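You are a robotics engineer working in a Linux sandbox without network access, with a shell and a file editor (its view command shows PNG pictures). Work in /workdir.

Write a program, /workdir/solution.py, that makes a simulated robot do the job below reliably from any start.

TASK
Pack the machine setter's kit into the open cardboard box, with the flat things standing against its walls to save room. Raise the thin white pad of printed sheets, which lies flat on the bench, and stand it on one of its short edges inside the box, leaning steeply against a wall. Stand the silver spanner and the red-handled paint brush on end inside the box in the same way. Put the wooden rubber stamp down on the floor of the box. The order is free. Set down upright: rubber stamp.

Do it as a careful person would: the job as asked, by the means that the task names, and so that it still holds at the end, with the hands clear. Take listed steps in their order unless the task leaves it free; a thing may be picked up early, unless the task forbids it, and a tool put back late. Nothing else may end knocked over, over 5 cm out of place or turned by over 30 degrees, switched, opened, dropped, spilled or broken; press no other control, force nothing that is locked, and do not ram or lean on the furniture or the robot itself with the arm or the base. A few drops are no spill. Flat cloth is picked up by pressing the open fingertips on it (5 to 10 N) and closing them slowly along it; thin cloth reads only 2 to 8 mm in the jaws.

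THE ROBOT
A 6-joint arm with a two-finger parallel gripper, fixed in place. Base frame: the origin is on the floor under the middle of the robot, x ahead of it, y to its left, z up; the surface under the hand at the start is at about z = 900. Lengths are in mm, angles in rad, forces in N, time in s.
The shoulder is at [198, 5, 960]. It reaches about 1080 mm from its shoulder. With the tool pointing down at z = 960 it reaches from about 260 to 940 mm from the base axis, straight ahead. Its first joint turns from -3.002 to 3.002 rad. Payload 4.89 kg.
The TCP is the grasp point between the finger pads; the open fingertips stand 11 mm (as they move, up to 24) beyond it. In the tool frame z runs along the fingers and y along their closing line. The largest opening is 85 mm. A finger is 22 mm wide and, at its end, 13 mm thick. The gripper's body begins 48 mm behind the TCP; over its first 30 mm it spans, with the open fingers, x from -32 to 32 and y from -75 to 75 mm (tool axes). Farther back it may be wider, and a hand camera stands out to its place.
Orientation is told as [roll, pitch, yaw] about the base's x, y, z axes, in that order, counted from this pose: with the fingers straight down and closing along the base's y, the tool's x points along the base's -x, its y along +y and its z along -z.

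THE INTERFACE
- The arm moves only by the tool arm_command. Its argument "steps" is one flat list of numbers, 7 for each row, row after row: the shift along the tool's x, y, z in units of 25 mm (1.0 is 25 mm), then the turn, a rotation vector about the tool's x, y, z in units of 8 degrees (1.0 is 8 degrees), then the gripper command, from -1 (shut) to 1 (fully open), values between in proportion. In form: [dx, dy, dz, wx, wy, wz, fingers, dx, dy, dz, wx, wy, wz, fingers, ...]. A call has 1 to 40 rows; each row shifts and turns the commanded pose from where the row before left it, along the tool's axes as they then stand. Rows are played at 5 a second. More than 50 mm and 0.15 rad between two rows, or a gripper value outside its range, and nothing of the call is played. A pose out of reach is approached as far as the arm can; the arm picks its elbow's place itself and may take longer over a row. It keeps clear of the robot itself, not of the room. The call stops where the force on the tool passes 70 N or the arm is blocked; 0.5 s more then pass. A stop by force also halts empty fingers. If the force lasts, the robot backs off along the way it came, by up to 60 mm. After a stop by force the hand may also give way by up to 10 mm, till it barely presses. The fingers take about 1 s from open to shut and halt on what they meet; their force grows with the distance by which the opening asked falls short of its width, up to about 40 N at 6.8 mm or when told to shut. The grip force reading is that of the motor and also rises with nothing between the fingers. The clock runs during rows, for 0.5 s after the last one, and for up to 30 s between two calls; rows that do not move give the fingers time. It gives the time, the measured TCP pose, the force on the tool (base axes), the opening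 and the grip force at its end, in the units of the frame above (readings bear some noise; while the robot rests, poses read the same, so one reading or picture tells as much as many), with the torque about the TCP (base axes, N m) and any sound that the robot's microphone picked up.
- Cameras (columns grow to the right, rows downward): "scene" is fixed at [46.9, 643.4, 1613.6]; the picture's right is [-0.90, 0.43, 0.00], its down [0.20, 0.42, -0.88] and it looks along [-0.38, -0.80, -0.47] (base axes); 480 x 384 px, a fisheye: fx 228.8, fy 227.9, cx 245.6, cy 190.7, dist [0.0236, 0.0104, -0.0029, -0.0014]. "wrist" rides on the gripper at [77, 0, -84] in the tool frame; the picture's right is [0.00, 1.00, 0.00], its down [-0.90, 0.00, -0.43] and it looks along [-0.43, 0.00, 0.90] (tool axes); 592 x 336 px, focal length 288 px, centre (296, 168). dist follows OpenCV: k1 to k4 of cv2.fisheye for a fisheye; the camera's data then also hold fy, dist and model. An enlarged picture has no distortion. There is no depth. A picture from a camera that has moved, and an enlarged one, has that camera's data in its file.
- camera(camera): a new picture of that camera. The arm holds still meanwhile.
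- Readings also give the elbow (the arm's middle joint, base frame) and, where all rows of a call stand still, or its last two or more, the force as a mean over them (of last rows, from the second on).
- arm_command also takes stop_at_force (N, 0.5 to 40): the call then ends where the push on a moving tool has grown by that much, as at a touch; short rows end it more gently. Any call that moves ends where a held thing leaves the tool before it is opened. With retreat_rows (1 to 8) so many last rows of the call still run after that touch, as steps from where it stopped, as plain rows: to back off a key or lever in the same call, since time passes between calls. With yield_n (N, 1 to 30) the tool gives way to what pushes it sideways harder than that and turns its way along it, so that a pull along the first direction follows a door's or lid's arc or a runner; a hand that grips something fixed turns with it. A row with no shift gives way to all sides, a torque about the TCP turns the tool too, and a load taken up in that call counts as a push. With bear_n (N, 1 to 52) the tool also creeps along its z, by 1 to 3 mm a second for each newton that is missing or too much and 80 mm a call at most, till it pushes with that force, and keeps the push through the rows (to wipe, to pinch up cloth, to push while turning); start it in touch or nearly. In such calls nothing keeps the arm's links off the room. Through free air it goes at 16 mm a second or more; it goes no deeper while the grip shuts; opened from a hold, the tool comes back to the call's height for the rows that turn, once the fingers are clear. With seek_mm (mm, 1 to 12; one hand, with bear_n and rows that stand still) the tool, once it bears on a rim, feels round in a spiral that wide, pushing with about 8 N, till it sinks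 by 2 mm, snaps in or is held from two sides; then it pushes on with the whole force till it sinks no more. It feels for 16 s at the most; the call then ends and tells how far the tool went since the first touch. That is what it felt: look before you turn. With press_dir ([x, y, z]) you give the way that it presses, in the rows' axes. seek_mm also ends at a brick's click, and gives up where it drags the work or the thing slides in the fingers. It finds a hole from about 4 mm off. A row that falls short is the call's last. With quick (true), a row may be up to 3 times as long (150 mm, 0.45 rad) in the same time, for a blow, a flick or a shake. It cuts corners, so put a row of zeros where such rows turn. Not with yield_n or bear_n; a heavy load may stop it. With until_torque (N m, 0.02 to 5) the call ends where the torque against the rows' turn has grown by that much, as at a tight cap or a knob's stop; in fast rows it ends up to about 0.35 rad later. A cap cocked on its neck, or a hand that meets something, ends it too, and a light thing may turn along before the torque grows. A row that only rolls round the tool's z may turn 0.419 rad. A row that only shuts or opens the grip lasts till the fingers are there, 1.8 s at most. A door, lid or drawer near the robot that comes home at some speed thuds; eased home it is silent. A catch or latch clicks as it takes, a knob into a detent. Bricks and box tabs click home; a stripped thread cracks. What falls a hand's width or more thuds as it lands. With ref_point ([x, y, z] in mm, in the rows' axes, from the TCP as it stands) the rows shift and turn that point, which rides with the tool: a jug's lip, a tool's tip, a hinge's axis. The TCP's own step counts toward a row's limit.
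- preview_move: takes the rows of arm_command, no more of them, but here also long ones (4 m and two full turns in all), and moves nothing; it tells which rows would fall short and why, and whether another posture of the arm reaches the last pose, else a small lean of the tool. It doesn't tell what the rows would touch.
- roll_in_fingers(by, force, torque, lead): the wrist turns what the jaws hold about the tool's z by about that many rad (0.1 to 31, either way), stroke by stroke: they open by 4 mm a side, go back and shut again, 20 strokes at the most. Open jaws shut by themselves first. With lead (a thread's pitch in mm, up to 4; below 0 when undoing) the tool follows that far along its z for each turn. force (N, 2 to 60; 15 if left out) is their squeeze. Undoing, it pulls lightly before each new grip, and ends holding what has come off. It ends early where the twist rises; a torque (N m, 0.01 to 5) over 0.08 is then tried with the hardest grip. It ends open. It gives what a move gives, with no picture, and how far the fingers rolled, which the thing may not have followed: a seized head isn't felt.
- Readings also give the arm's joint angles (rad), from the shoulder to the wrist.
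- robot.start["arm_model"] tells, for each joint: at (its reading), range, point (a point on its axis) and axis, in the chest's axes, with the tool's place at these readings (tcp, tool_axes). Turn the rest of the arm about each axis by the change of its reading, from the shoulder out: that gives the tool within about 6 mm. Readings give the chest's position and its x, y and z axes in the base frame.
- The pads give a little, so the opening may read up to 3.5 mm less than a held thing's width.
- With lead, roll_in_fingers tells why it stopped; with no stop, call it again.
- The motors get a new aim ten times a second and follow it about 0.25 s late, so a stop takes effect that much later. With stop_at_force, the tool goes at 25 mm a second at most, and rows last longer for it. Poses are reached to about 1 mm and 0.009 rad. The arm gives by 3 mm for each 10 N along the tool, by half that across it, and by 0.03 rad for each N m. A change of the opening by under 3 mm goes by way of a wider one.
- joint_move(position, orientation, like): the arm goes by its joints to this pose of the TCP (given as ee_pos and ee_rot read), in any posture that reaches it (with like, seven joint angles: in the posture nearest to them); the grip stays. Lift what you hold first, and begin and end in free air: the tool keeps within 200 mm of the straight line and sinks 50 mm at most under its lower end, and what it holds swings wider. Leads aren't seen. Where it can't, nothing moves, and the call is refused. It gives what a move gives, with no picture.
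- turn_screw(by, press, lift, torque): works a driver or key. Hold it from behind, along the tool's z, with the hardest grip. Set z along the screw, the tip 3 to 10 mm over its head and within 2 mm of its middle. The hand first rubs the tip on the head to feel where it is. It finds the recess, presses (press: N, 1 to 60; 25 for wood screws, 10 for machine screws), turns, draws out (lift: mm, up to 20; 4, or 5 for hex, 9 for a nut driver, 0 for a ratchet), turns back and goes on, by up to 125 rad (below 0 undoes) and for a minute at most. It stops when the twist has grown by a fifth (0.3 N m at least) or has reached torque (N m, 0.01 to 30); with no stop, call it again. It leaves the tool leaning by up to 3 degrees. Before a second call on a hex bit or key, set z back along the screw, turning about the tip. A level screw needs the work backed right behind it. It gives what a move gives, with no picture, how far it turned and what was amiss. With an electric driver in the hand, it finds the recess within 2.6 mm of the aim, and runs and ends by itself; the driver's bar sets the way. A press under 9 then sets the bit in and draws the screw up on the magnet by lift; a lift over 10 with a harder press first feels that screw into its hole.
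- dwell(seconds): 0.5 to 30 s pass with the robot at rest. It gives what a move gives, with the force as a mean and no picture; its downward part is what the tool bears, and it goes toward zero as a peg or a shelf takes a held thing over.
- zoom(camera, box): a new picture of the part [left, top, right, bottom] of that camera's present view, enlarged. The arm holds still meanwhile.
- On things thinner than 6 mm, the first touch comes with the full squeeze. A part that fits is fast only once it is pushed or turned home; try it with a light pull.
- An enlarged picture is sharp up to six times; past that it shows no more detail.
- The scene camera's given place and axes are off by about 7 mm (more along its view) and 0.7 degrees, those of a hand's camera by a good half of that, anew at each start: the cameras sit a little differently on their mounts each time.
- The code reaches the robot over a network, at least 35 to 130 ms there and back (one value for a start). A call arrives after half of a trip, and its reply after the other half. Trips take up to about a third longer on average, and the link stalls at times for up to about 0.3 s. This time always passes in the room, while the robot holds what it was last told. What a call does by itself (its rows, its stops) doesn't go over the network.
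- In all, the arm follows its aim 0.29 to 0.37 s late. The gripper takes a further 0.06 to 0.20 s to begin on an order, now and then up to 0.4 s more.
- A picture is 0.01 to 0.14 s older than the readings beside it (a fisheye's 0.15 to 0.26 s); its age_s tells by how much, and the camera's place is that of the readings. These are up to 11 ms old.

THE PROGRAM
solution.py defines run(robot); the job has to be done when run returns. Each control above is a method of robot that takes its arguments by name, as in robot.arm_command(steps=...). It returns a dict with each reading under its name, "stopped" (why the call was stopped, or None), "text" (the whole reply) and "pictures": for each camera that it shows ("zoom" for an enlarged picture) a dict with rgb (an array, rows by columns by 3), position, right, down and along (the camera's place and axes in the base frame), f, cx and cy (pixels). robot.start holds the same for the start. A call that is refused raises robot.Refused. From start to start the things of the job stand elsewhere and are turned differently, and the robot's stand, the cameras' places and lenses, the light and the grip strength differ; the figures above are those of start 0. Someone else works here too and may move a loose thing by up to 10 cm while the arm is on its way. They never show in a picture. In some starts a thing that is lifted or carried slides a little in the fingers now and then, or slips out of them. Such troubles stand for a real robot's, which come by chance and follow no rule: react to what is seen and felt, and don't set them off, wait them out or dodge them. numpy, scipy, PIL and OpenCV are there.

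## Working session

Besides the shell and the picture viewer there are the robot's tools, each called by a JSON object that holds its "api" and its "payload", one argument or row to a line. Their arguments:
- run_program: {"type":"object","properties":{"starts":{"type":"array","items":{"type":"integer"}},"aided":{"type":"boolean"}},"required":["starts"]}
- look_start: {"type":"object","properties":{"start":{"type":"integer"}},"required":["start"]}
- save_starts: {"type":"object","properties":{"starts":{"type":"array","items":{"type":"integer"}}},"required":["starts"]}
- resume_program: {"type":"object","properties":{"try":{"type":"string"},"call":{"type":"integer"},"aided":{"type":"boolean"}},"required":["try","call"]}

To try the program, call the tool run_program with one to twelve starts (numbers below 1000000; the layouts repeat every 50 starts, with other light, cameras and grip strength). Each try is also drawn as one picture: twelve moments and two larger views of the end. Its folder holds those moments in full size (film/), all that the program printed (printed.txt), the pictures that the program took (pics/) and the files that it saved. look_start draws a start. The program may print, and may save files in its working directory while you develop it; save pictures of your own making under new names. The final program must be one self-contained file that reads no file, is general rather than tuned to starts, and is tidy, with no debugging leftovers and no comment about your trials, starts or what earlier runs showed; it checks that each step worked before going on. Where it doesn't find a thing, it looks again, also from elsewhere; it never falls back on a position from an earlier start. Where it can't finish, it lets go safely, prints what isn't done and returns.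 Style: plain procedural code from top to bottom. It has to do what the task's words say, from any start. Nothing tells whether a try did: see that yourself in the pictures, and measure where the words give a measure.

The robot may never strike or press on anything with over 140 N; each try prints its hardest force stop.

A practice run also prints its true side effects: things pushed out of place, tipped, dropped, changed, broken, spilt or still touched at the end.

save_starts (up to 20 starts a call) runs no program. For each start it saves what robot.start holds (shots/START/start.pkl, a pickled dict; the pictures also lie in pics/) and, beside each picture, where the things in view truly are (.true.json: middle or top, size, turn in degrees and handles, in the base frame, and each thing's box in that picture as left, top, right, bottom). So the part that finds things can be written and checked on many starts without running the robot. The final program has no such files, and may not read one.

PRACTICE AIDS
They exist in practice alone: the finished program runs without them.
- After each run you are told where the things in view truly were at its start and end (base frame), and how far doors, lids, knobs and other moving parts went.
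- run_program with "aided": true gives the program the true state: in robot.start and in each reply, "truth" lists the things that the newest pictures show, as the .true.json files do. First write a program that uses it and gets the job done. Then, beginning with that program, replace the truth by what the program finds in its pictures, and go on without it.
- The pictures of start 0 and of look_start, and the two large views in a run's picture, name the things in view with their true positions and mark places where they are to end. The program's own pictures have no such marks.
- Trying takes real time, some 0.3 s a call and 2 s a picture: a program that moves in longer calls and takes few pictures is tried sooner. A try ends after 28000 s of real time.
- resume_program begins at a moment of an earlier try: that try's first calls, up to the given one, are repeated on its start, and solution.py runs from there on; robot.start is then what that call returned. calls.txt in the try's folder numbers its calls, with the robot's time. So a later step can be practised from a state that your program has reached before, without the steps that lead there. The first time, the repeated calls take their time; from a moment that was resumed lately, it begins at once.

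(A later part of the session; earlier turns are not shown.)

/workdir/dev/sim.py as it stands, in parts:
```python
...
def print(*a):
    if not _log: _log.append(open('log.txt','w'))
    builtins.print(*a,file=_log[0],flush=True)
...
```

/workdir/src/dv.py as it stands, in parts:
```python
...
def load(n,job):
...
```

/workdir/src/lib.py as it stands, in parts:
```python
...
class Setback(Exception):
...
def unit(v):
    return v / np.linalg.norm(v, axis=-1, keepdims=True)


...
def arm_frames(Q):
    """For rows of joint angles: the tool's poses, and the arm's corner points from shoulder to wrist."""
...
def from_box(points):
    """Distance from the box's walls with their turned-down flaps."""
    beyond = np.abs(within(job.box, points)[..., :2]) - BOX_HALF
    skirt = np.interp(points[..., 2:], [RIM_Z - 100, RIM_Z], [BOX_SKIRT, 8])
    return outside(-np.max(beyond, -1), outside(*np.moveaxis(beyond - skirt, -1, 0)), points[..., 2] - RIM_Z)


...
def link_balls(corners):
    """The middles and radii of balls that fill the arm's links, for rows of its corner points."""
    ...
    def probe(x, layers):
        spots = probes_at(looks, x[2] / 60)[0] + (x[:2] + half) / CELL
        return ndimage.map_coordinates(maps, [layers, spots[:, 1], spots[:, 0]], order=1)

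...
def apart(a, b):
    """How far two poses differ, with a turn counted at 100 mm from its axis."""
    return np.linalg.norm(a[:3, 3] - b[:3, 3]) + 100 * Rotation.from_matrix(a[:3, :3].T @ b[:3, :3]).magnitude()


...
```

```bash
cd /workdir/src; cat d_1know.py d_2plan.py
```

```text
# ---------------------------------------------------------------- keeping track of the bench

def on_bench(points, margin=0.0):
    depth, along = np.moveaxis(within(job.bench, points)[..., :2], -1, 0)
    return (depth > margin) & (along > job.bench_ends[0] + margin) & (along < job.bench_ends[1] - margin)


def map_clutter():
    """Keep of the surveyed points those that belong to neither the box nor the kit, as columns on the bench."""
    keep = from_box(job.points) > 6
    for name, T in job.things.items():
        balls = moved_balls(T, thing_balls(name))
        gaps, nearest = cKDTree(balls[:, :2]).query(job.points[:, :2])
        keep &= gaps - balls[nearest, 3] > 11
    job.points = job.points[keep]
    cells = np.unique(np.round(job.points / [4, 4, 8]), axis=0) * [4, 4, 8]
    columns = np.vstack([cells - drop * EZ for drop in range(0, 190, 8)])
    job.clutter = cKDTree(np.unique(columns[columns[:, 2] > BENCH_Z], axis=0))


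def spot(name, views, middle, half, bonus=0.0):
    """The pose of a thing of the kit on the bench within `half` of the frame `middle`, or None."""
    masks = [beside_box(view) for view in views]
    if name == "stamp":
        def allowed(point):
            return on_bench(point, -10) and np.all(np.abs(within(middle, point)[:2]) < np.add(half, 20))
        woods = [warmth(blur(log_colour(view), 0.7)) for view in views]
        likeness, T = match_stamp(views, masks, woods, BENCH_Z, allowed, STAMP_RESTS)
    else:
        plane = flat_pose(*middle[:2, 3], BENCH_Z + FACE_Z[name], yaw_of(middle))
        likeness, T = match(looks_of(name), views, masks, plane, half, bonus)
        T[2, 3] = BENCH_Z + SIZE[name][2] / 2
    log("spot", name, likeness, T)
    return T if likeness > SURE[name] else None


def spot_box(views, middle, half):
    """The pose of the box, from its rim, within `half` of the frame `middle`; or None."""
    plane = flat_pose(*middle[:2, 3], RIM_Z, yaw_of(middle))
    likeness, T = match(looks_of("box"), views, [beside_held(view) for view in views], plane, half)
    log("spot", "box", likeness, T)
    if likeness < SURE["box"]:
        return None
    return flat_pose(*T[:2, 3], BENCH_Z, yaw_of(middle) + wrap(2 * (yaw_of(T) - yaw_of(middle))) / 2)


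def whole_bench():
    return job.bench @ pose([260, job.bench_ends.mean(), 0]), (260, np.ptp(job.bench_ends) / 2)


def survey():
    """Find the bench, the box, the kit and the clutter."""
    job.gap = SHUT
    for azimuth in (0, 0.5, -0.5):
        views = [sweep_to(620 * heading(azimuth), -6 * DEG)]
        if views[0] is not None and find_bench(views):
            break
    else:
        raise Setback("the bench was not found")
    job.box = None
    for shift in (0, 45):
        views += survey_views(shift)
        calibrate(views)
        balance_white(views)
        for view in views:
            view.free = hand_free(view, SHUT)
        find_bench(views)
        job.box = spot_box(views, *whole_bench())
        if job.box is not None:
            break
    else:
        raise Setback("the box was not found")
    for name in SIZE:
        T = spot(name, views, *whole_bench())
        if T is not None:
            job.things[name] = T
    points = surface_points(views, [beside_box(view) for view in views])
    points = points[(points[:, 2] > BENCH_Z + 10) & on_bench(points, -12)]
    job.points = points[cKDTree(points).query(points, 14)[0][:, -1] < 9]
    map_clutter()


def look_at(target, height, square=None, aside=np.zeros(3)):
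    """A picture of a point from about so high above it, if possible with the picture's top along `square`."""
    inward = unit((ARM_BASE - target) * [1, 1, 0])
    plans = []
    for lower, nearer, top in product((0, 40, 80), (0, 35, 100, 200, 300), np.arange(12) * np.pi / 6):
        top = top + (0 if square is None else square)
        goal = camera_pose(target + aside + (height - lower) * EZ + nearer * inward, target, heading(top), 9 * DEG)
        Q = joints_for(goal[None])
        if Q is not None:
            askew = 0 if square is None else abs(np.sin(top - square))
            cost = lower / 10 + nearer / 8 + 7 * askew + 1.5 * np.linalg.norm(Q[0] - job.joints)
            plans.append((cost, [([goal], job.width, job.held, job.grip if job.held else None)], goal))
    goal = best_plan(plans, 15, 30)
    if goal is None:
        raise Setback("there is no place to look from")
    travel(goal)
    return snap()


def apart(a, b):
    """How far two poses differ, with a turn counted at 100 mm from its axis."""
    return np.linalg.norm(a[:3, 3] - b[:3, 3]) + 100 * Rotation.from_matrix(a[:3, :3].T @ b[:3, :3]).magnitude()


def find_box():
    """Look down into the box and bring its pose, and that of what is in it, up to date."""
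    for height in (330, 330, 380, 380):
        view = look_at(job.box[:3, 3] + (RIM_Z - BENCH_Z) * EZ, height, yaw_of(job.box) + np.pi / 2)
        box = spot_box([view], job.box, (150, 150))
        if box is not None:
            change, moved = box @ np.linalg.inv(job.box), apart(box, job.box)
            job.things.update({name: change @ job.things[name] for name in job.packed})
            job.box = box
            if moved < 25:
                return view
    raise Setback("the box was not found again")


def check_box():
    """Make sure that what has been packed stands in the box as it should."""
    views = [find_box()]
    for name in list(job.packed):
        likeness, T = seen_in_box(name, views[:1])
        log("inbox", name, likeness, T)
        if likeness > SURE["packed"]:
            job.things[name] = T
        else:
            job.packed.remove(name)
            job.lost.add(name)


def search(name):
    """Look for a thing round its last place, then all over the bench."""
    last = job.things.get(name)
    T = None
    if last is not None:
        T = spot(name, [look_at(last[:3, 3], 420)], last, (220, 220))
    if T is None:
        look_at(placed(job.bench, [[150, 500, 0]])[0], 520)
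        T = spot(name, survey_views(job.dice.uniform(-45, 45)), *whole_bench())
    if T is None:
        raise Setback(f"the {name} was not found")
    job.things[name] = T
    job.lost.discard(name)
    if last is None:
        map_clutter()


def still_there(name, last):
    """Whether a thing is about at its last pose; if it looks the same both ways round, it is taken the old way."""
    T = job.things[name]
    if name in ("pad", "stamp") and T[:3, 0] @ last[:3, 0] < 0 and T[2, 2] > 0.9:
        T = job.things[name] = T @ pose([0, 0, 0], turn(EZ, np.pi))
    return np.linalg.norm(T[:3, 3] - last[:3, 3]) < 12 and T[:3, 0] @ last[:3, 0] > (0.9 if name == "stamp" else 0.99)


def look_again(name):
    """Look at a thing from here, and from better places if it is not as expected; tells whether it is."""
    last = job.things[name]
    T = spot(name, [snap()], last, (60, 60), 0.08)
    if T is not None:
        job.things[name] = T
    if T is None or not still_there(name, last):
        search(name)
    return still_there(name, last)


# ---------------------------------------------------------------- planning

def slanted(toward, tilt, camera_up=True):
    """Tool axes that lean `tilt` from straight down toward a level direction, with the fingers level."""
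    side = np.cross(EZ, toward)
    return tool_axes(toward * np.sin(tilt) - EZ * np.cos(tilt), -side if camera_up else side)


def side_grasp(name, at, end, tilt, camera_up):
    """The tool's pose in the frame of the spanner or the brush, its fingertips astride it on the bench."""
    corner = [-11 if camera_up else 11, 0, tip_z(open_for(name, at))]
    return tool_at(np.array([at, 0, -SIZE[name][2] / 2]), corner, slanted(end * EX, tilt * DEG, camera_up))


def grasps(name, for_box):
    """Ways to grip a thing, to put it into the box or just to shift it: (cost, kind, tool pose in its frame)."""
    if name == "stamp":
        tilts = (0, 18, 30) if for_box else (0, 20, 32, 42, 52, 62, 75)
        for tilt, azimuth, beyond in product(tilts, np.arange(24) * np.pi / 12, (-1, 14)):
            askew = abs(np.sin(azimuth))
            grasp = tool_at(KNOB_Z * EZ, [0, 0, beyond], slanted(heading(azimuth), tilt * DEG))
            yield tilt / 6 + 3 * askew + (beyond + 1) / 5, (tilt, round(askew)), grasp
    elif for_box:
        for (end, at, cost), more in product(HOLDS[name], (0, -7, 6)):
            yield cost + abs(more) / 2, (end, more), side_grasp(name, at, end, SLANT[name] + more, True)
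    else:
        for (rank, at), end, tilt in product(enumerate(BALANCE[name]), (1, -1), (0, 15, 30)):
            yield 5 * rank + tilt / 5, None, side_grasp(name, at - end * 11 * (tilt == 0), end, tilt, True)


def open_for(name, x):
    return 62.0 if name == "stamp" else 2 * half_width(name, x) + 25


def lowest_tip(tool, gap):
    """The height of the lowest corner of the fingertips."""
    return placed(tool, block((-11, 11), (-gap / 2, gap / 2), [tip_z(gap)]))[:, 2].min()


def detour(goal):
    """A cost for not staying where the tool already is."""
    return min(apart(goal, job.aim) / 20, 8)


def wall_spots():
    """Places at the foot of the box's walls: (outward direction, point, whether the wall is a long one, offset)."""
    for wall in range(4):
        out = heading(yaw_of(job.box) + wall * np.pi / 2)
        middle = job.box[:3, 3] + out * BOX_HALF[wall % 2] + (FLOOR_Z - BENCH_Z) * EZ
        for offset in (0, 15, -15, 30, -30, 42, -42) if wall % 2 else (0, 12, -12):
            yield out, middle + offset * np.cross(EZ, out), wall % 2 == 1, offset


def leaning(name, foot, out, lean, end=1, face=1):
    """The pose of a thing that stands on its `end` with its lower edge at `foot`, leaning outward."""
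    up, inward = EZ * np.cos(lean) + out * np.sin(lean), EZ * np.sin(lean) - out * np.cos(lean)
    axes = np.column_stack([-end * up, np.cross(face * inward, -end * up), face * inward])
    return pose(foot + up * SIZE[name][0] / 2 + inward * SIZE[name][2] / 2, axes)


def plan_stand(grip, least):
    """Where to set the stamp down: tool poses from over the box to the floor."""
    plans = []
    for x, y, yaw in product((0, 20, -20, 40, -40), (0, 15, -15), np.arange(24) * np.pi / 12):
        T = job.box @ flat_pose(x, y, FLOOR_Z - BENCH_Z + SIZE["stamp"][2] / 2, yaw)
        low = T @ np.linalg.inv(grip)
        way = [shifted(low, 225 * EZ), low]
        cost = abs(x) / 8 + abs(y) / 3 + 6 * abs(np.sin(yaw)) + detour(way[0])
        plans.append((cost, [(way, 55, "stamp", grip, True)], SimpleNamespace(way=way, rest=T)))
    return best_plan(plans, least)


def plan_lean(name, grip, least):
    """Where to lean the spanner or the brush: tool poses from over the box to the wall, and away again."""
    end = np.sign(grip[:3, 0] @ grip[:3, 3])
    reach = min(SIZE[name][0] * np.sin(LEAN), (RIM_Z - FLOOR_Z) * np.tan(LEAN))
    gap = 2 * half_width(name, np.linalg.inv(grip)[0, 3]) + 14
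    plans = []
    for (out, point, long_wall, offset), stand_off in product(wall_spots(), (2.5, 8, 14)):
        low = leaning(name, point - out * (reach + stand_off), out, LEAN, end) @ np.linalg.inv(grip)
        rest = leaning(name, point - out * (reach + stand_off), out, LEAN + stand_off / 170, end)
        clear = -out * (14 if SIZE[name][0] < RIM_Z - FLOOR_Z else 5)
        way = [shifted(low, 225 * EZ + clear), shifted(low, 20 * EZ + clear), shifted(low, 9 * EZ), low]
        back = shifted(low, -28 * low[:3, 2])
        away = [low, back, shifted(back, 130 * EZ)]
        cost = abs(offset) / 10 + (0 if long_wall else 4) + stand_off + crowding(point, 110) + detour(way[0])
        plans.append((cost, [(way, gap, name, grip, True), (away, gap, name, None, True)],
                      SimpleNamespace(way=way, away=away, gap=gap, rest=rest, out=out)))
    return best_plan(plans, least)


def crowding(point, within_mm):
    """A cost for standing near what already leans in the box."""
    return sum(max(0, within_mm - np.linalg.norm(job.things[name][:2, 3] - point[:2])) / 3
               for name in job.packed if name != "stamp")


def tip_over(foot, out, side):
    """Tool poses in which the inner finger tips the pad from leaning inward to past upright, and withdraws."""
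    axes = tool_axes(out * np.sin(PAD_TILT) - EZ * np.cos(PAD_TILT), side * out)
    poses = []
    for share in np.linspace(0, 1, 8):
        lean = PAD_TILT - share * (PAD_TILT + 5.5 * DEG)
        tip = foot - 3 * out + (EZ * np.cos(lean) - out * np.sin(lean)) * (122 + 13 * share)
        poses.append(tool_at(tip, [0, -side * PAD_GAP / 2, tip_z(PAD_GAP)], axes))
    return poses + [shifted(poses[-1], 25 * EZ), shifted(poses[-1], 130 * EZ)]


def plan_pad(grip, least):
    """Where to lean the pad: it goes down tilted away from the wall, which leaves room for the hand."""
    plans = []
    for (out, point, long_wall, offset), side in product(wall_spots(), (1, -1)):
        foot = point - PAD_FOOT * out
        axes = tool_axes(out * np.sin(PAD_TILT) - EZ * np.cos(PAD_TILT), side * out)
        low = tool_at(foot + EZ, placed(grip, [[SIZE["pad"][0] / 2, 0, 0]])[0], axes)
        way = [shifted(low, 225 * EZ - 10 * out), shifted(low, 12 * EZ), low]
        rest = leaning("pad", foot + 3 * out, out, np.arcsin((PAD_FOOT - 3) / SIZE["pad"][0]))
        cost = abs(offset) / 10 + (6 if long_wall else 0) + crowding(point, 110) + detour(way[0])
        legs = [(way, PAD_GAP, "pad", grip, True), (tip_over(foot, out, side), PAD_GAP, "pad", None, True)]
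        plans.append((cost, legs, SimpleNamespace(way=way, rest=rest, out=out, side=side)))
    return best_plan(plans, least)


def plan_place(name, grip, least):
    if name == "stamp":
        return plan_stand(grip, least)
    return plan_pad(grip, least) if name == "pad" else plan_lean(name, grip, least)


def plan_grasp(name, T, least, dearest=np.inf, for_box=True):
    """The best tool pose, in the thing's frame, that can take it at T and also put it where it is to go."""
    plans = []
    for cost, kind, grasp in grasps(name, for_box):
        gap = open_for(name, grasp[0, 3])
        legs = [([T @ grasp, shifted(T @ grasp, HOVER * EZ)], gap, name, np.linalg.inv(grasp), True)]
        if cost <= dearest and (name != "stamp" or lowest_tip(T @ grasp, 31) > BENCH_Z + 2):
            plans.append((cost, legs, (kind, grasp)))
    while (choice := best_plan(plans, least)) is not None:
        if not for_box or plan_place(name, np.linalg.inv(choice[1]), np.clip(least, 4, 7)) is not None:
            return choice[1]
        plans = [plan for plan in plans if plan[2][0] != choice[0]]
    return None


def plan_set_down(name, grip, choosy=True):
    """Where on the bench to put a held thing, if choosy so that it can be taken well from there."""
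    gap = open_for(name, np.linalg.inv(grip)[0, 3])
    for _, goal in open_places(name):
        low = goal @ np.linalg.inv(grip)
        way = [shifted(low, 1.5 * HOVER * EZ), low]
        if free_place(name, goal) and room_along(way, gap, name, grip, True) > 12:
            if not choosy or plan_grasp(name, goal, 16, 5) is not None:
                return SimpleNamespace(way=way, gap=gap, rest=goal)
    return None


def presses(name, gap):
    """Ways to put both fingertips on a flat thing: (cost, tool pose in the thing's frame)."""
    top = 1.0 if name == "spanner" else SIZE[name][2] / 2
    spots = [(0, 0)] if gap else product((0, -30, 30, -55, 55), (0, -30, 30))
    azimuths = np.arange(0, 360, 90 if gap else 45) * DEG
    for spot, azimuth, tilt, camera_up in product(spots, azimuths, (0, 15, 28, 42), (True, False)):
        x, y = (np.add(spot, np.outer((-1, 1), heading(azimuth + np.pi / 2)[:2]) * (gap / 2 + 4))).T
        if (tilt or camera_up) and np.all(np.abs(y) < half_width(name, x)):
            edge = 0 if tilt == 0 else -11 if camera_up else 11
            press = tool_at(np.array([*spot, top]), [edge, 0, tip_z(gap)], slanted(heading(azimuth), tilt * DEG, camera_up))
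            yield tilt / 4 + np.hypot(*spot) / 8 + (0 if camera_up else 8), press


def free_presses(name, gap, least):
    """The cheapest presses for which the hand has room where the thing lies."""
    T = job.things[name]
    free = ((cost, press) for cost, press in sorted(presses(name, gap), key=lambda entry: entry[0])
            if room_along([T @ press, shifted(T @ press, HOVER * EZ)], gap, name, None, True) >= least)
    return list(islice(free, 12))


def pinch_way(T, side):
    """Tool poses that bring the jaws round the pad's overhanging end and raise it into line with them."""
    along = T[:3, 0]
    z, up = along * np.cos(PINCH) - EZ * np.sin(PINCH), along * np.sin(PINCH) + EZ * np.cos(PINCH)
    axes, length = tool_axes(z, side * up), SIZE["pad"][0]
    far_end = T[:3, 3] + along * length / 2 - 3 * EZ
    poses = []
    for share in np.linspace(0, 1, 6):
        slope = share * (PINCH - 5.5 * DEG)
        near_end = far_end - length * (along * np.cos(slope) - EZ * np.sin(slope))
        poses.append(tool_at(near_end, [0, side * (5 * (1 - share) - PINCH_GAP / 2), tip_z(PINCH_GAP) - 28], axes))
    back = shifted(poses[0], -45 * z)
    return [shifted(back, 90 * EZ), back] + poses


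def pad_grip(side):
    return pose([0, 0, 73.5], np.column_stack([EZ, side * EX, side * EY]))


def plan_pinch(T, least):
    """The tool's way to pinch the pad where it lies, with the pad's x pointing onto the bench; or None."""
    plans = []
    for side, inward in product((1, -1), (90, 40)):
        way = pinch_way(T, side)
        lift = [way[-1], shifted(way[-1], 25 * EZ + 15 * T[:3, 0]), shifted(way[-1], 45 * EZ + inward * T[:3, 0])]
        legs = [(way, PINCH_GAP, "pad", None, True), (lift, 6, "pad", pad_grip(side), True)]
        plans.append(((90 - inward) / 10, legs, SimpleNamespace(way=way, lift=lift, grip=pad_grip(side))))
    return best_plan(plans, least)


def open_places(name, on_edge=False):
    """Poses for a thing along the front of the bench or over its edge, nearest first, with their cost."""
    T, z = job.things[name], SIZE[name][2] / 2
    alongs = np.arange(job.bench_ends[0] + 120, job.bench_ends[1] - 120, 35)
    if on_edge:
        goals = [(abs(yaw) / 4, flat_pose(26 * np.cos(yaw * DEG), along, z, (yaw + flip) * DEG))
                 for along, yaw, flip in product(alongs, (0, 15, -15, 25, -25), (0, 180))]
    else:
        goals = [(cost, flat_pose(depth, along, z, yaw)) for (depth, cost), along, yaw
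                 in product(((100, 3), (150, 0), (200, 0)), alongs[::2], np.arange(12) * np.pi / 6)]
    goals = [(cost, job.bench @ goal) for cost, goal in goals]
    goals = [(cost + np.linalg.norm(goal[:3, 3] - T[:3, 3]) / 30 + 3 * abs(wrap(yaw_of(goal) - yaw_of(T))), goal)
             for cost, goal in goals if np.any(np.abs(within(job.box, goal[:3, 3])[:2]) > BOX_HALF + 90)]
    return sorted(goals, key=lambda entry: entry[0])


def bench_room(name, poses):
    """For each of these poses of a thing, its distance from the box, the clutter and the rest of the kit."""
    balls = thing_balls(name)
    points = placed(poses, balls[:, :3])
    return (np.minimum(from_box(points), from_others(points, name)) - balls[:, 3]).min(-1)


def free_place(name, T):
    return bench_room(name, T[None])[0] > 25


def inward_pad(T):
    return T if T[:3, 0] @ job.bench[:3, 0] > 0 else T @ pose([0, 0, 0], turn(EZ, np.pi))


def slides_freely(name, stations):
    room = bench_room(name, line(stations))
    return np.all(room >= np.minimum(room[0] - 1.5 + np.arange(len(room)), 12))


def best_slide(name, gap, pressing, ways, least):
    """Of these presses and these ways for a thing, the pair that leaves the hand most room; or None."""
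    plans = []
    for (cost, press), way in product(pressing, ways):
        stations = list(line(way) @ press) + [shifted(way[-1] @ press, 130 * EZ)]
        plans.append((cost + 2 * len(way), [(stations, gap, name, None, True)], SimpleNamespace(gap=gap, press=press, way=way)))
    return best_plan(plans, least)


def plan_slide(name, least):
    """How to slide a thing, under two spread fingertips, to where it can be taken; or None."""
    T, pressing = job.things[name], free_presses(name, PRESS_GAP, least)
    for _, goal in open_places(name, name == "pad")[:260] if pressing else []:
        ways = [[T, goal]] + [[T, pose(T[:3, 3] + share * (goal[:3, 3] - T[:3, 3]), axes), goal]
                              for share, axes in ((0.6, T[:3, :3]), (0.0, goal[:3, :3]))]
        ways = [way for way in ways if slides_freely(name, way)]
        if ways and (plan_pinch(inward_pad(goal), least + 8) if name == "pad" else plan_grasp(name, goal, least + 8, 5)) is not None:
            plan = best_slide(name, PRESS_GAP, pressing, ways, least)
            if plan is not None:
                return plan
    return None


def plan_nudge(name, least):
    """How to draw a thing out of a tight corner under the shut fingers; or None."""
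    T, pressing = job.things[name], free_presses(name, SHUT, least)
    goals = np.array([shifted(T, far * heading(angle)) for far, angle in product((30, 60, 100, 150), np.arange(16) * np.pi / 8)])
    goals = np.concatenate([[T], goals[on_bench(goals[:, :3, 3], 60)]])
    depth = within(job.bench, goals[:, :3, 3])[:, 0]
    worth = np.minimum(bench_room(name, goals), 70) - np.abs(depth - 120) / 4
    for k in np.argsort(-worth) if pressing else []:
        if worth[k] > worth[0] + 5 and slides_freely(name, [T, goals[k]]):
            plan = best_slide(name, SHUT, pressing, [[T, goals[k]]], least)
            if plan is not None:
                return plan
    return None


def overhangs(T):
    """Whether the pad lies with one end far enough over the edge to be pinched."""
    slant = abs(T[:3, 0] @ job.bench[:3, 0])
    return slant > 0.85 and 8 < within(job.bench, T[:3, 3])[0] / slant < 34


def next_move(name):
    """What to do next with a thing on the bench: (kind of move, its plan), or None if the hand has no room."""
    T = job.things[name]
    for least, dearest in ((10, 8), (4, np.inf), (-3, np.inf)):
        if name == "pad":
            if overhangs(T) and (plan := plan_pinch(inward_pad(T), least)) is not None:
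                return "pinch", plan
        elif (grasp := plan_grasp(name, T, least, dearest)) is not None:
            return "take", grasp
        elif (grasp := plan_grasp(name, T, least, for_box=False)) is not None:
            if plan_set_down(name, np.linalg.inv(grasp)) is not None:
                return "shift", grasp
        if name in ("pad", "spanner") and (plan := plan_slide(name, least)) is not None:
            return "slide", plan
        if name != "stamp" and least < 10 and (plan := plan_nudge(name, least)) is not None:
            return "slide", plan
    return None
```

```bash
cd /workdir/src; cat d_3act.py x_dev.py; cat ed.py dv.py st.py
```

```text
# ---------------------------------------------------------------- handling

def touch_down(goal, level):
    """Bring the fingertips down on a surface; tells how far over the expected level they came to rest."""
    if not creep(shifted(goal, 4 * EZ)):
        feel_down(9)
    log("touch", lowest_tip(job.tool, job.width) - level)
    return lowest_tip(job.tool, job.width) - level


def rise(by):
    """Go straight up by as much of this as the arm can."""
    tops = [shifted(job.aim, height * EZ) for height in np.linspace(by, by / 4, 4)]
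    for top in [top for top in tops if joints_for(top[None]) is not None][:1] * 2:
        if play(line([job.aim, top], 15)[1:]) is None:
            break
    check_hold()


def hover(name, local, gap):
    """Bring the tool over a thing; tells whether that still lies where the plan has it."""
    job.gap = gap
    travel(shifted(job.things[name] @ local, HOVER * EZ))
    if not look_again(name):
        return False
    over = shifted(job.things[name] @ local, HOVER * EZ)
    (go if apart(over, job.aim) < 40 else travel)(over)
    return True


def slide(name, plan):
    """Slide a flat thing along the bench under the fingertips."""
    if not hover(name, plan.press, plan.gap):
        return
    start = job.things[name]
    if abs(touch_down(start @ plan.press, lowest_tip(start @ plan.press, plan.gap))) < 3:
        push = dict(bear_n=12, press_dir=list(-job.aim[2, :3]))
        play([job.aim] * 4, **push)
        poses = line([start] + plan.way[1:], 10, 0.05)[1:] @ plan.press
        for part in np.array_split(poses, len(poses) // 40 + 1):
            part[:, 2, 3] = job.aim[2, 3]
            if play(part, **dict(push, press_dir=list(-job.aim[2, :3]))):
                break
        job.things[name] = job.tool @ np.linalg.inv(plan.press)
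    rise(12)
    rise(120)
    look_again(name)


def hold(name, grip):
    job.held, job.held_width, job.grip, job.first_grip = name, job.width, grip, grip
    log("held", name)


def take(name, grasp):
    """Grip the stamp, the spanner or the brush and lift it; tells whether it is in the hand."""
    gap = open_for(name, grasp[0, 3])
    if not hover(name, grasp, gap):
        return False
    T = job.things[name]
    if name == "stamp":
        width, there = 2 * KNOB_RADIUS, not creep(T @ grasp)
    else:
        width, high = gap - 25, touch_down(T @ grasp, BENCH_Z)
        there, T = -3 < high < 8, shifted(T, high * (high > 3) * EZ)
        go(shifted(job.aim, (0.7 - (tip_z(width) - tip_z(gap)) * job.aim[2, 2]) * EZ))
    if there:
        set_gap(SHUT, 8)
        log("shut", job.width, width)
    if not there or abs(job.width - width) > 6:
        set_gap(gap)
        rise(HOVER)
        look_again(name)
        return False
    hold(name, np.linalg.inv(job.tool) @ T)
    go(shifted(job.aim, 15 * EZ), step=5)
    go(shifted(job.aim, (HOVER - 15) * EZ), step=12)
    if name in SLANT:
        check_grip(snap())
    return True


def pinch(plan):
    """Pinch the pad's overhanging end and lift it; tells whether it is in the hand."""
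    job.gap = PINCH_GAP
    travel(plan.way[0])
    log("prepinch", snap())
    blocked = creep(plan.way[1], plan.way[2], force=6)
    if not blocked:
        go(*plan.way[3:], step=6)
        set_gap(SHUT, 4)
        log("shut", job.width, 6)
    if blocked or abs(job.width - SIZE["pad"][2]) > 3:
        set_gap(PINCH_GAP, 6)
        go(*plan.way[:2][::-1] if blocked else plan.way[::-1], step=10)
        search("pad")
        return False
    hold("pad", plan.grip)
    job.pinch = plan
    go(*plan.lift[1:], step=10)
    return True


def pick_up(name):
    """Get a thing from the bench into the hand, moving it to a better place first where that is needed."""
    if name in job.lost:
        search(name)
    for _ in range(8):
        move = next_move(name)
        if move is None:
            job.lost.add(name)
            raise Setback(f"the hand has no room to take the {name}")
        kind, plan = move
        log("move", name, kind)
        if kind == "slide":
            slide(name, plan)
        elif pinch(plan) if kind == "pinch" else take(name, plan):
            if kind != "shift":
                return
            set_down(name)
    raise Setback(f"the {name} could not be gripped")


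def set_down(name):
    """Put the held thing back on the bench; if it has pivoted in the fingers, the bench turns it back."""
    if name == "pad":
        travel(job.pinch.lift[-1])
        go(*job.pinch.lift[::-1], step=10)
        let_go(job.things[name], PINCH_GAP)
        go(*job.pinch.way[::-1], step=8)
        return
    plan = plan_set_down(name, job.first_grip) or plan_set_down(name, job.first_grip, False)
    if plan is None:
        raise Setback(f"the bench has no room for the {name}")
    travel(plan.way[0])
    if not creep(shifted(plan.way[1], 8 * EZ), force=3 if name == "stamp" else 8):
        feel_down(25, 2.0 if name == "stamp" else 4.0)
    if name != "stamp":
        go(shifted(job.aim, 0.7 * EZ))
    let_go(plan.rest, plan.gap, 6)
    rise(HOVER)


def let_go(rest, gap, pace=3.0):
    job.things[job.held], job.held = rest, None
    set_gap(gap, pace)


def check_grip(view, doubt=1):
    """See how the spanner or the brush now sits in the fingers; tells whether it has moved there."""
    likeness, grip = grip_seen(view, doubt)
    log("grip", likeness, job.dbg, apart(grip, job.grip), view)
    moved = likeness > SURE["held"] and apart(grip, job.grip) > 7 * doubt
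    if moved:
        job.grip = grip
    return moved


def line_up(name):
    """Carry the held thing to the mouth of the box; returns the plan and pictures that show the rim."""
    for first in (True, False):
        plan = plan_place(name, job.grip, 10) or plan_place(name, job.grip, 3)
        if plan is None:
            raise Setback(f"the box has no room for the {name}")
        travel(plan.way[0])
        views = [snap()]
        log("over", views[0])
        if name not in SLANT:
            return plan, views
        if not (first and check_grip(views[0])):
            creep(shifted(plan.way[0], -100 * EZ), force=3)
            return plan, views + [snap()]


def lower(name, plan, view):
    """Lower the held thing to the floor of the box; tells whether it stands there as planned."""
    low = plan.way[-1]
    if name in SLANT and check_grip(view, 2):
        return False
    touched = creep(*plan.way[1:-1], shifted(low, 8 * EZ), force=3) or feel_down(22, 2.0)
    high = job.tool[2, 3] - low[2, 3]
    log("floor", touched, high)
    if not touched or high > 30:
        return False
    if name in SLANT:
        job.grip = job.grip @ pose(-high * (job.tool @ job.grip)[2, 0] * EX)
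        check_grip(snap(), 2)
        length = (job.tool @ job.grip)[:3, 0]
        return abs(np.sign(length[2]) * length @ plan.out - np.sin(LEAN)) < 0.13
    return True


def put_in(name):
    """Carry the held thing into the box and leave it there."""
    for _ in range(4):
        plan, views = line_up(name)
        in_place = box_in_place(views)
        if in_place and lower(name, plan, views[-1]):
            break
        go(*[T for T in plan.way[::-1] if T[2, 3] > job.aim[2, 3]], step=12)
        if not in_place:
            find_box()
    else:
        raise Setback(f"the {name} did not come to stand on the floor of the box")
    job.packed.append(name)
    if name == "stamp":
        let_go(plan.rest, 55)
        go(plan.way[0])
    elif name == "pad":
        foot = job.tool[:3, 3] + job.tool[:3, 2] * (FLOOR_Z + 1 - job.tool[2, 3]) / job.tool[2, 2]
        foot[2] = FLOOR_Z
        let_go(plan.rest, PAD_GAP)
        poses = tip_over(foot, plan.out, plan.side)
        for T in poses[1:-1]:
            go(T, T, T, step=5)
            log("tip", within(pose(foot, tool_axes(EZ, np.cross(EZ, plan.out))), job.tool[:3, 3]), np.array(job.reply["ft_force"]) @ plan.out, job.reply["ft_force"][2])
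        go(poses[-1])
    else:
        let_go(plan.rest, plan.gap)
        go(shifted(job.aim, plan.away[1][:3, 3] - plan.away[0][:3, 3]), step=10)
        go(plan.away[2])


def free_hand():
    """After a setback: raise the hand, and set down what it still holds or note where that was lost."""
    name = job.held
    if name:
        try:
            rise(60)
            return set_down(name)
        except Setback:
            if job.held and job.width > 0.4 * job.held_width:
                raise
        if job.held:
            job.things[name] = flat_pose(*(job.tool @ job.grip)[:2, 3], BENCH_Z + SIZE[name][2] / 2, 0)
        job.held = None
        job.lost.add(name)
    rise(100)


def run(robot):
    job.__dict__.update(robot=robot, camera_fix=np.eye(4), calibrated=False, cast=0, held=None, things={}, packed=[],
                        gap=OPEN, dice=np.random.default_rng(1))
    note(robot.start)
    job.aim = job.tool
    survey()
    job.lost = set(SIZE) - set(job.things)
    find_box()
    for name in [name for name in ORDER for _ in range(4)] + list(ORDER) * 2:
        if name not in job.packed:
            try:
                pick_up(name)
                put_in(name)
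            except Setback as setback:
                log("setback", name, str(setback))
                free_hand()
            if name in job.packed:
                job.gap = OPEN
                check_box()
    log("END", job.packed)


# ---- development wrapper
import pickle, time, traceback
NAMES={"pad of moulding recipe sheets":"pad","open cardboard box":"box","carton":"floor","spanner":"spanner","paint brush":"brush","rubber stamp":"stamp"}
DEV=SimpleNamespace(views=[],truth={},lines=[],others={},n=0,t0=0,ev=[],rest={})
def tp(t): return np.array(t.get('centre',t.get('top')),float)
def take_truth(truth,where):
    tr={}
    for t in truth or []:
        k=NAMES.get(t['name'])
        if k:
            old=DEV.truth.get(k); DEV.truth[k]=t; tr[k]=t
            if old is not None and k!=job.held and k!='floor' and np.linalg.norm(tp(t)-tp(old))>2.5: log('MOVED',k,tp(old),old.get('yaw'),'->',tp(t),t.get('yaw'),'tilt',t.get('tilt'),where)
        else:
            L=DEV.others.setdefault(t['name'],[]); p=tp(t) if ('centre' in t or 'top' in t) else None
            if p is not None and all(np.linalg.norm(p-q)>4 for q in L):
                if job.reply['t']>60 and L: log('OTHER',t['name'],p,'tilt',t.get('tilt'),'nearest',min(np.linalg.norm(p-q) for q in L),where)
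                L.append(p)
    return tr
def snap():
    r=job.robot.camera(camera="wrist"); v=view_of(r["pictures"]["wrist"]); v.truth=r.get('truth'); v.width=job.width
    v.n=len(DEV.views); DEV.views.append(v); v.held=job.held; v.grip=getattr(job,'grip',None); v.box=getattr(job,'box',None); v.things=dict(job.things); v.packed=list(job.packed)
    v.tr=take_truth(v.truth,f'pic{v.n}')
    return v
def fmt(a):
    if isinstance(a,SimpleNamespace):
        s=f'pic{a.n} w={a.width}'
        t=a.tr.get(a.held)
        if t:
            T=a.tool@a.grip; tl=np.degrees(np.arccos(T[2,2]))
            s+=f" inhand {within(a.tool,tp(t)).round(1)} model {a.grip[:3,3].round(1)} tilt {t.get('tilt')} model {tl:.0f}"
        return s
    if isinstance(a,np.ndarray): return str(a.round(1)) if a.shape!=(4,4) else f'[{a[0,3]:.1f} {a[1,3]:.1f} {a[2,3]:.1f} y{np.degrees(yaw_of(a)):.1f}]'
    if isinstance(a,(float,np.floating)): return f'{a:.2f}'
    return str(a)
def log(*a):
    s=' '.join(fmt(x) for x in a)
    if a[0] in('spot','inbox') and a[3] is not None:
        t=DEV.truth.get('floor' if a[1]=='box' else a[1]); m=180 if a[1] in('box','stamp') else 360
        if t: s+=f" err {within(flat_pose(*tp(t),t['yaw']*DEG),a[3][:3,3])[:2].round(1)} {(np.degrees(yaw_of(a[3]))-t['yaw']+m/2)%m-m/2:.1f} tilt {t.get('tilt')}"
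        s+=f' pic{len(DEV.views)-1}'
    if a[0]=='held': DEV.t0=job.reply['t']
    if a[0] in('move','over','setback'): s+=f' call{DEV.n}'; pickle.dump(state(),open(f'state{DEV.n}.pkl','wb'))
    DEV.lines.append(f"{job.reply['t']:6.1f} {s}")
class Spy:
    def __init__(s,r): s.r=r; s.start=r.start; s.Refused=r.Refused
    def __getattr__(s,k):
        def f(**kw):
            DEV.n+=1; r=getattr(s.r,k)(**kw)
            if k=='arm_command':
                st=r.get('stopped'); snd=[v for kk,v in r.items() if 'sound' in kk and v]
                if 'out of reach' in r['text']: st=r['text'][:200]
                if (st and not('stop_at_force' in kw and 'as was asked' in st)) or snd:
                    DEV.lines.append(f"{r['t']:6.1f} call{DEV.n} STOP {str(st)[:110]} {snd} rows {len(kw['steps'])//7} p {r['ee_pos']} w {r['grip_width']} held {job.held} since {r['t']-DEV.t0:.1f}")
                t=[t for t in r.get('truth') or [] if job.held and NAMES.get(t['name'])==job.held]
                if t:
                    p=within(pose(r['ee_pos'],Rotation.from_euler("xyz",r["ee_rot"]).as_matrix()@TOOL_DOWN),tp(t[0]))
                    old=DEV.rest.get(DEV.t0,job.grip[:3,3] if 0 else p); DEV.rest[DEV.t0]=p
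                    if np.linalg.norm(p-old)>2.5: DEV.lines.append(f"{r['t']:6.1f} call{DEV.n} SLIP {job.held} {old.round(1)} -> {p.round(1)} w {r['grip_width']} tilt {t[0]['tilt']} since {r['t']-DEV.t0:.1f} z {r['ee_pos'][2]}")
            return r
        return f
def state(): return {k:v for k,v in job.__dict__.items() if k not in('robot','reply','dbg')}
def packed_view(v):
    d=dict(v.__dict__); d['rgb']=cv2.imencode('.jpg',v.rgb,[cv2.IMWRITE_JPEG_QUALITY,97,cv2.IMWRITE_JPEG_SAMPLING_FACTOR,cv2.IMWRITE_JPEG_SAMPLING_FACTOR_444])[1]; d['free']=cv2.imencode('.png',v.free)[1]
    return SimpleNamespace(**d)
_run=run
def run(robot):
    t0=time.process_time(); robot=Spy(robot)
    try: _run(robot)
    except Exception: log('CRASH',traceback.format_exc())
    log('cpu',time.process_time()-t0)
    end={k:(t.get('tilt'),t.get('foot_top_z')) for k,t in DEV.truth.items() if k in SIZE}
    log('TRUE',end)
    open('log.txt','w').write('\n'.join(DEV.lines)+'\n')
    pickle.dump(dict(views=[packed_view(v) for v in DEV.views],job=state()),open('dump.pkl','wb'))
    for l in DEV.lines:
        if 'CRASH' in l or 'setback' in l: print(l[-200:])
    print(len(job.packed),'packed')
def edit(f,*pairs):
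    s=open('/workdir/src/'+f).read()
    for a,b in pairs:
        if isinstance(a,tuple): a=s[s.index(a[0]):s.index(a[1],s.index(a[0]))] if a[1] else s[s.index(a[0]):]
        assert s.count(a)==1,(f,s.count(a),a)
        s=s.replace(a,b)
    open('/workdir/src/'+f,'w').write(s)
import sys,pickle,time
sys.path.insert(0,'/workdir/src')
import numpy as np, cv2
NAMES={"pad of moulding recipe sheets":"pad","open cardboard box":"box","carton":"floor","spanner":"spanner","paint brush":"brush","rubber stamp":"stamp"}
def load(n,job):
    d=pickle.load(open(f'/workdir/data/cal{n}.pkl','rb'))
    job.__dict__.update(camera_fix=d['fix'],calibrated=True,things={},bench=d['bench'],bench_ends=d['ends'],width=0,held=None)
    import lib; lib.balance_white(d['views'])
    tr={}
    for v in d['views']:
        for t in v.truth or []:
            if t['name'] in NAMES: tr[NAMES[t['name']]]=t
    return d['views'],d['pts'],tr
def why(stations,gap,name=None,grip=None,touching=False):
    import lib as L
    Q=L.joints_for(L.line(stations))
    if Q is None: return 'unreachable'
    poses,corners=L.arm_frames(Q); spots=np.linspace(0,1,7)[:,None]
    links=[corners[:,i,None]*(1-spots)+corners[:,i+1,None]*spots for i in range(5)]
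    hand,tips=L.hand_balls(gap),L.finger_balls(gap)
    if grip is not None: tips=np.vstack([tips,L.moved_balls(grip,L.thing_balls(name))])
    balls=np.vstack([tips,hand]); points=np.concatenate([L.placed(poses,balls[:,:3])]+links,1)
    radii=np.concatenate([balls[:,3],np.repeat([54,60,44,48,45],7)])
    out=[]
    for k,f in (('bench',L.from_bench(points)),('box',L.from_box(points)),('other',L.from_others(points,name))):
        f=f-radii
        if touching and k!='other': f[:,:len(tips)]=np.inf
        i,j=np.unravel_index(f.argmin(),f.shape)
        out.append((f[i,j],f"{k} {f[i,j]:.0f} row {i}/{len(Q)} {balls[j].round() if j<len(balls) else 'link%d'%((j-len(balls))//7)} at {L.within(L.job.bench,points[i,j]).round()}"))
    return min(out)[1]+f' total {L.room_at(Q,gap,name,grip,touching).min():.0f}'
def setup(n):
    import lib as L; job=L.job
    views,pts,tr=load(n,job)
    t=tr.get('floor') or tr['box']; c=t.get('centre',t.get('top')); job.box=L.flat_pose(c[0],c[1],900,np.radians(t['yaw']))
    job.things={k:L.flat_pose(*tr[k]['centre'],np.radians(tr[k]['yaw'])) for k in L.SIZE}; job.packed=[]
    points=pts[(pts[:,2]>910)&L.on_bench(pts,-12)]; job.points=points[L.cKDTree(points).query(points,14)[0][:,-1]<9]
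    job.points=job.points[(L.from_box(job.points)>25)&(np.abs(L.within(job.box,job.points)[:,:2])>L.BOX_HALF).any(1)]
    L.map_clutter()
    return views,tr
def dump(r):
    import glob
    f=sorted(glob.glob(f'/workdir/runs/{r}/dump.pkl')+glob.glob(f'/workdir/runs/*_start{r}/dump.pkl'))[-1]
    d=pickle.load(open(f,'rb'))
    for v in d['views']:
        if v.rgb.ndim<3: v.rgb=cv2.imdecode(v.rgb,1); v.free=cv2.imdecode(v.free,0)
    return d
import sys,glob,re
for a in sys.argv[1:]:
  for f in sorted(glob.glob(f'/workdir/runs/{a}*/log.txt'),key=lambda f:(f[14:17],int(re.search(r'start(\d+)',f)[1]))):
    L=open(f).read().splitlines(); out=[]
    for l in L:
        l=l.strip(); w=l.split()
        if len(w)<2: continue
        if 'STOP' in l and 'held None' in l and 'left the tool' in l: continue
        if 'STOP' in l or 'SLIP' in l or 'setback' in l or 'CRASH' in l: out.append(re.sub(r'stopped in row \d+: |; the commanded pose is now the measured one \[\]','',l)[:170])
        elif w[1]=='floor' and (w[2]!='True' or abs(float(w[3]))>7): out.append(l)
        elif w[1]=='touch' and abs(float(w[2]))>2: out.append(l)
        elif w[1]=='shut' and abs(float(w[2])-float(w[3]))>4: out.append(l)
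        elif w[1]=='rim' and min([float(x) for x in re.findall(r'-?[\d.]+',l.split('rim')[1])] or [0])<50: out.append(l)
        elif w[1]=='inbox' and float(w[3])<0.4: out.append(l)
        elif w[1]=='grip' and (float(re.search(r'\] ([\d.]+)',l)[1])>9 or float(w[2])<0.35): out.append(l)
        elif w[1]=='spot' and (m:=re.search(r'err \[\s*(\S+)\s+(\S+?)\s*\] (\S+)',l)) and (max(abs(float(m[1])),abs(float(m[2])))>8 or (abs(float(m[3]))>8 and w[2] not in('stamp','pad'))) and float(w[3])>0.4 or w[1]=='spot' and float(w[3])<0.55: out.append(l)
    moves=' '.join(l.split()[2][:2]+':'+l.split()[3][:2] for l in L if ' move ' in l)
    print(f.split('/')[3],L[-1].split()[0],moves,re.sub(r"[{}'(),\[\]]|\.0",'',L[-1].split('TRUE')[1]))
    for o in out: print('    ',o)
```

{"api": "resume_program", "payload": {
  "try": "023_start130",
  "call": 34,
  "aided": true
}}

```text
start 130: the program ran to its end; ended at 854 s after 382 calls; force stops 0; side effects: none; picture: runs/025_start130/film.png
truly, at the start (base frame, mm): pad of moulding recipe sheets middle [507.0, 162.0, 903.0], turned -156.0 degrees; open cardboard box middle [543.0, -53.0, 1000.0], turned 0.0 degrees; spanner middle [516.0, 722.0, 904.0], turned 10.0 degrees; paint brush middle [501.0, 377.0, 908.0], turned -86.0 degrees; rubber stamp middle [439.0, -594.0, 939.0], turned 0.0 degrees; carton top [541.0, -50.0, 906.0], turned 0.0 degrees
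truly, at the end (base frame, mm): open cardboard box middle [552.0, -47.0, 1000.0], turned 0.0 degrees; spanner middle [516.0, 722.0, 904.0], turned 10.0 degrees; paint brush middle [501.0, 377.0, 908.0], turned -86.0 degrees; rubber stamp middle [439.0, -594.0, 939.0], turned 0.0 degrees; cup lid middle [681.0, -305.0, 1004.0], turned -85.0 degrees; plastic cup middle [681.0, -305.0, 953.0], turned -85.0 degrees; ink pad middle [681.0, -595.0, 908.0], turned -90.0 degrees; feed handwheel middle [863.0, -345.0, 1000.0], turned to -0.0 degrees (shut 0.0, open 360.0); red belt off key middle [862.0, -200.0, 952.0], slid to -0.0 (shut 0.0, open 3.0); green belt on key middle [862.0, -150.0, 952.0], slid to -0.0 (shut 0.0, open 3.0); red emergency stop button middle [935.0, -185.0, 968.0], slid to 0.0 (shut 0.0, open 6.0); yellow reset key middle [862.0, -65.0, 952.0], slid to -0.0 (shut 0.0, open 3.0)
truly, parts that move: tester ram slides from 0 (shut) to 58 (open) mm: 0 at the start, 0 to 0 on the way, 0 at the end; feed handwheel turns from 0 (shut) to 360 (open) degrees: -0 at the start, -0 to -0 on the way, -0 at the end; white back key slides from 0 (shut) to 3 (open) mm: -0 at the start, -0 to -0 on the way, -0 at the end; black forward key slides from 0 (shut) to 3 (open) mm: -0 at the start, -0 to -0 on the way, -0 at the end; blue find part key slides from 0 (shut) to 3 (open) mm: -0 at the start, -0 to -0 on the way, -0 at the end; black mode switch turns from 0 (shut) to 60 (open) degrees: 0 at the start, 0 to 0 on the way, 0 at the end; top drawer slides from 0 (shut) to 360 (open) mm: 0 at the start, 0 to 0 on the way, 0 at the end; yellow reset key slides from 0 (shut) to 3 (open) mm: -0 at the start, -0 to -0 on the way, -0 at the end
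[-2.03148902  3.70576544  0.        ]
blocked 24 36.5 [-1.  1.  1.]
blocked 27 36.3 [ 0. -1. -0.]
blocked 24 36.4 [-0. -0.  1.]
blocked 27 38.9 [1. 1. 0.]
None 40 28.7 [0. 0. 0.]
blocked 24 34.4 [ 0.  0. -1.]
blocked 25 39.5 [-0.  0.  0.]
blocked 24 29.3 [0. 0. 0.]
moved 27 -11.8 [0. 0. 0.]
None 41 17.8 [-0.  0. -0.]
blocked 24 24.8 [0. 1. 0.]
None 26 17.1 [-0.  1. -0.]
blocked 24 22.9 [-1.  1.  0.]
moved 27 20.1 [ 0. -0.  1.]
None 41 3.0 [-0.  0.  1.]
blocked 24 8.6 [ 0. -0.  0.]
moved 27 12.4 [ 0. -0.  2.]
blocked 20 43.7 [ 0.  0. -1.]
moved 24 6.9 [ 0.  0. -1.]
moved 27 3.5 [ 0.  1. -0.]
None 41 16.9 [ 0. -0. -0.]
blocked 24 44.5 [-0. -1. -0.]
moved 27 10.8 [-0. -1. -1.]
blocked 24 12.4 [0. 1. 1.]
blocked 27 21.5 [-0.  0.  0.]
None 41 15.8 [ 0.  0. -0.]
blocked 24 6.4 [-0. -0.  1.]
moved 27 -3.0 [-0.  0. -0.]
moved 24 2.5 [-1.  1.  1.]
moved 27 -6.0 [ 0. -1. -1.]
None 41 24.1 [ 0. -1. -0.]
0 packed
```

```bash
cd /workdir; ls runs/025_start130; grep -c . runs/025_start130/log.txt; grep STOP runs/025_start130/log.txt | cut -c1-200 | head -20; cat > src/t23.py <<'E'
import sys,pickle; sys.path.insert(0,'/workdir/src')
import numpy as np, lib as L
job=L.job
P=pickle.load(open('/workdir/runs/025_start130/probe.pkl','rb'))
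for q,b0,b,hit in P:
    job.box=b0
    T,c=L.arm_frames(q[None]); l,rad=L.link_balls(c); d=L.from_box(l)[0]-rad; k=d.argmin()
    sh,outer,elbow,cuff,wrist,centre=c[0]
    p=l[0,k]; g=np.array([L.from_box(p+e)-L.from_box(p) for e in np.eye(3)])
    side=(outer-elbow)/134; fore=L.unit(cuff-elbow); w=L.unit(centre-wrist)
    print(hit,k,round(d.min(),1),'dist',round(d.min()+rad[k],1),'toward: side %.2f fore %.2f w %.2f tool %.2f'%(-g@side,-g@fore,-g@w,-g@T[0,:3,2]),'z',round(p[2]),'moved',round(L.apart(b,b0),1), np.round(q,2))
E
python src/t23.py
```

```text
calls.txt
dump.pkl
film
film.png
log.txt
pics
printed.txt
probe.pkl
solution.py
2
blocked 24 36.5 dist 84.5 toward: side -0.97 fore 0.11 w -0.32 tool 0.47 z 1010 moved 0.0 [0.48 0.38 2.27 3.76 2.18 2.64]
blocked 27 36.3 dist 84.3 toward: side 0.35 fore 0.11 w -0.93 tool -0.28 z 1171 moved 0.0 [-0.88  0.1   2.04  3.31  2.37  3.  ]
blocked 24 36.4 dist 84.4 toward: side -0.58 fore 0.29 w -0.78 tool 0.39 z 1168 moved 0.0 [ 0.25  0.26  1.85  3.21  1.84 -1.02]
blocked 27 38.9 dist 86.9 toward: side 0.96 fore 0.09 w -0.40 tool -0.41 z 1039 moved 0.0 [-1.1   0.27  2.3   3.37  2.01 -1.72]
None 40 28.7 dist 58.7 toward: side 0.60 fore 0.35 w 0.75 tool 0.34 z 1130 moved 0.0 [-0.77  0.85  0.3   0.84  1.51  1.26]
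blocked 24 34.4 dist 82.4 toward: side -0.53 fore 0.76 w 0.02 tool 0.86 z 1161 moved 0.0 [ 0.3  -0.03  2.2   2.66  1.59  0.3 ]
blocked 25 39.5 dist 87.5 toward: side 0.00 fore 0.49 w -0.69 tool 0.64 z 1187 moved 0.0 [0.02 0.18 1.9  2.84 1.1  1.57]
blocked 24 29.3 dist 77.3 toward: side -0.49 fore 0.36 w -0.31 tool 0.49 z 1167 moved 0.0 [ 0.27  0.11  2.05  2.36  1.08 -0.22]
moved 27 -11.8 dist 36.2 toward: side 0.96 fore 0.05 w -0.34 tool -0.27 z 1074 moved 2.8 [-0.92  0.22  2.23  3.76  1.68 -1.66]
None 41 17.8 dist 47.8 toward: side 0.73 fore 0.34 w 0.65 tool -0.04 z 1122 moved 0.0 [-0.96  0.96  0.3   0.22  1.35  1.32]
blocked 24 24.8 dist 72.8 toward: side -0.95 fore -0.14 w -0.08 tool -0.45 z 992 moved 0.0 [ 0.45  0.44  2.26  4.01  1.4  -0.89]
None 26 17.1 dist 65.1 toward: side 0.04 fore 0.54 w -0.77 tool 0.46 z 1165 moved 0.0 [-0.1   0.17  1.98  3.02  0.74  3.02]
blocked 24 22.9 dist 70.9 toward: side -0.87 fore -0.00 w -0.48 tool -0.16 z 1126 moved 0.0 [ 0.35  0.16  2.11  2.86  1.23 -1.14]
moved 27 20.1 dist 68.1 toward: side 0.36 fore 0.19 w -0.85 tool 0.18 z 1159 moved 3.0 [-0.76  0.22  1.94  2.92  2.04  2.89]
None 41 3.0 dist 33.0 toward: side 0.65 fore 0.39 w 0.57 tool 0.43 z 1117 moved 0.0 [-0.86  0.97  0.32  1.26  1.68  0.64]
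blocked 24 8.6 dist 56.6 toward: side -0.34 fore 0.44 w 0.71 tool -0.02 z 1153 moved 1.0 [0.17 0.37 1.74 1.21 0.46 1.73]
moved 27 12.4 dist 60.4 toward: side 0.64 fore -0.49 w -0.35 tool -0.70 z 1106 moved 2.8 [-0.87  0.25  2.07  3.54  1.6  -2.82]
blocked 20 43.7 dist 91.0 toward: side -0.89 fore -0.07 w -0.35 tool -0.35 z 1122 moved 0.0 [0.4  0.56 1.87 3.72 1.53 1.44]
moved 24 6.9 dist 54.9 toward: side -0.50 fore 0.36 w -0.10 tool 0.44 z 1147 moved 2.0 [ 0.18  0.41  1.7   2.11  0.98 -0.58]
moved 27 3.5 dist 51.5 toward: side 0.74 fore -0.40 w -0.60 tool -0.65 z 1105 moved 2.8 [-0.9   0.2   2.14  2.95  2.14  1.65]
None 41 16.9 dist 46.9 toward: side 0.97 fore 0.15 w 0.32 tool 0.83 z 1096 moved 0.0 [-1.02  1.04  0.33  0.62  0.62 -2.88]
blocked 24 44.5 dist 92.5 toward: side -0.74 fore 0.12 w -0.67 tool 0.06 z 1158 moved 0.0 [ 0.3   0.32  1.8   3.23  1.56 -0.81]
moved 27 10.8 dist 58.8 toward: side 0.73 fore -0.17 w -0.60 tool -0.60 z 1128 moved 2.0 [-0.61  0.53  1.57  3.4   1.98 -1.68]
blocked 24 12.4 dist 60.4 toward: side -0.03 fore 0.56 w -0.44 tool 0.89 z 1160 moved 1.0 [0.19 0.11 2.06 2.62 1.69 1.53]
blocked 27 21.5 dist 69.5 toward: side 0.37 fore 0.43 w -0.85 tool 0.53 z 1164 moved 0.0 [-0.23  0.23  1.91  3.2   0.8   2.52]
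None 41 15.8 dist 45.8 toward: side 0.99 fore -0.01 w 0.15 tool 0.48 z 1084 moved 0.0 [-1.03  1.08  0.31  0.94  1.31  1.94]
blocked 24 6.4 dist 54.4 toward: side -0.46 fore 0.72 w 0.80 tool 0.08 z 1146 moved 1.0 [0.26 0.07 2.16 1.41 0.99 2.08]
moved 27 -3.0 dist 45.0 toward: side 0.82 fore 0.57 w -0.27 tool 0.22 z 1117 moved 4.5 [-0.88  0.07  2.25  3.64  1.89 -2.  ]
moved 24 2.5 dist 50.5 toward: side -0.90 fore 0.02 w -0.43 tool -0.13 z 1117 moved 3.0 [0.3  0.21 2.08 3.43 1.55 1.17]
moved 27 -6.0 dist 42.0 toward: side 0.70 fore 0.41 w -0.25 tool 0.07 z 1129 moved 2.2 [-0.86  0.11  2.16  2.55  2.25 -2.57]
None 41 24.1 dist 54.1 toward: side 0.73 fore 0.36 w 0.68 tool 0.12 z 1124 moved 0.0 [-0.95  0.95  0.31  0.4   1.28 -0.3 ]
```

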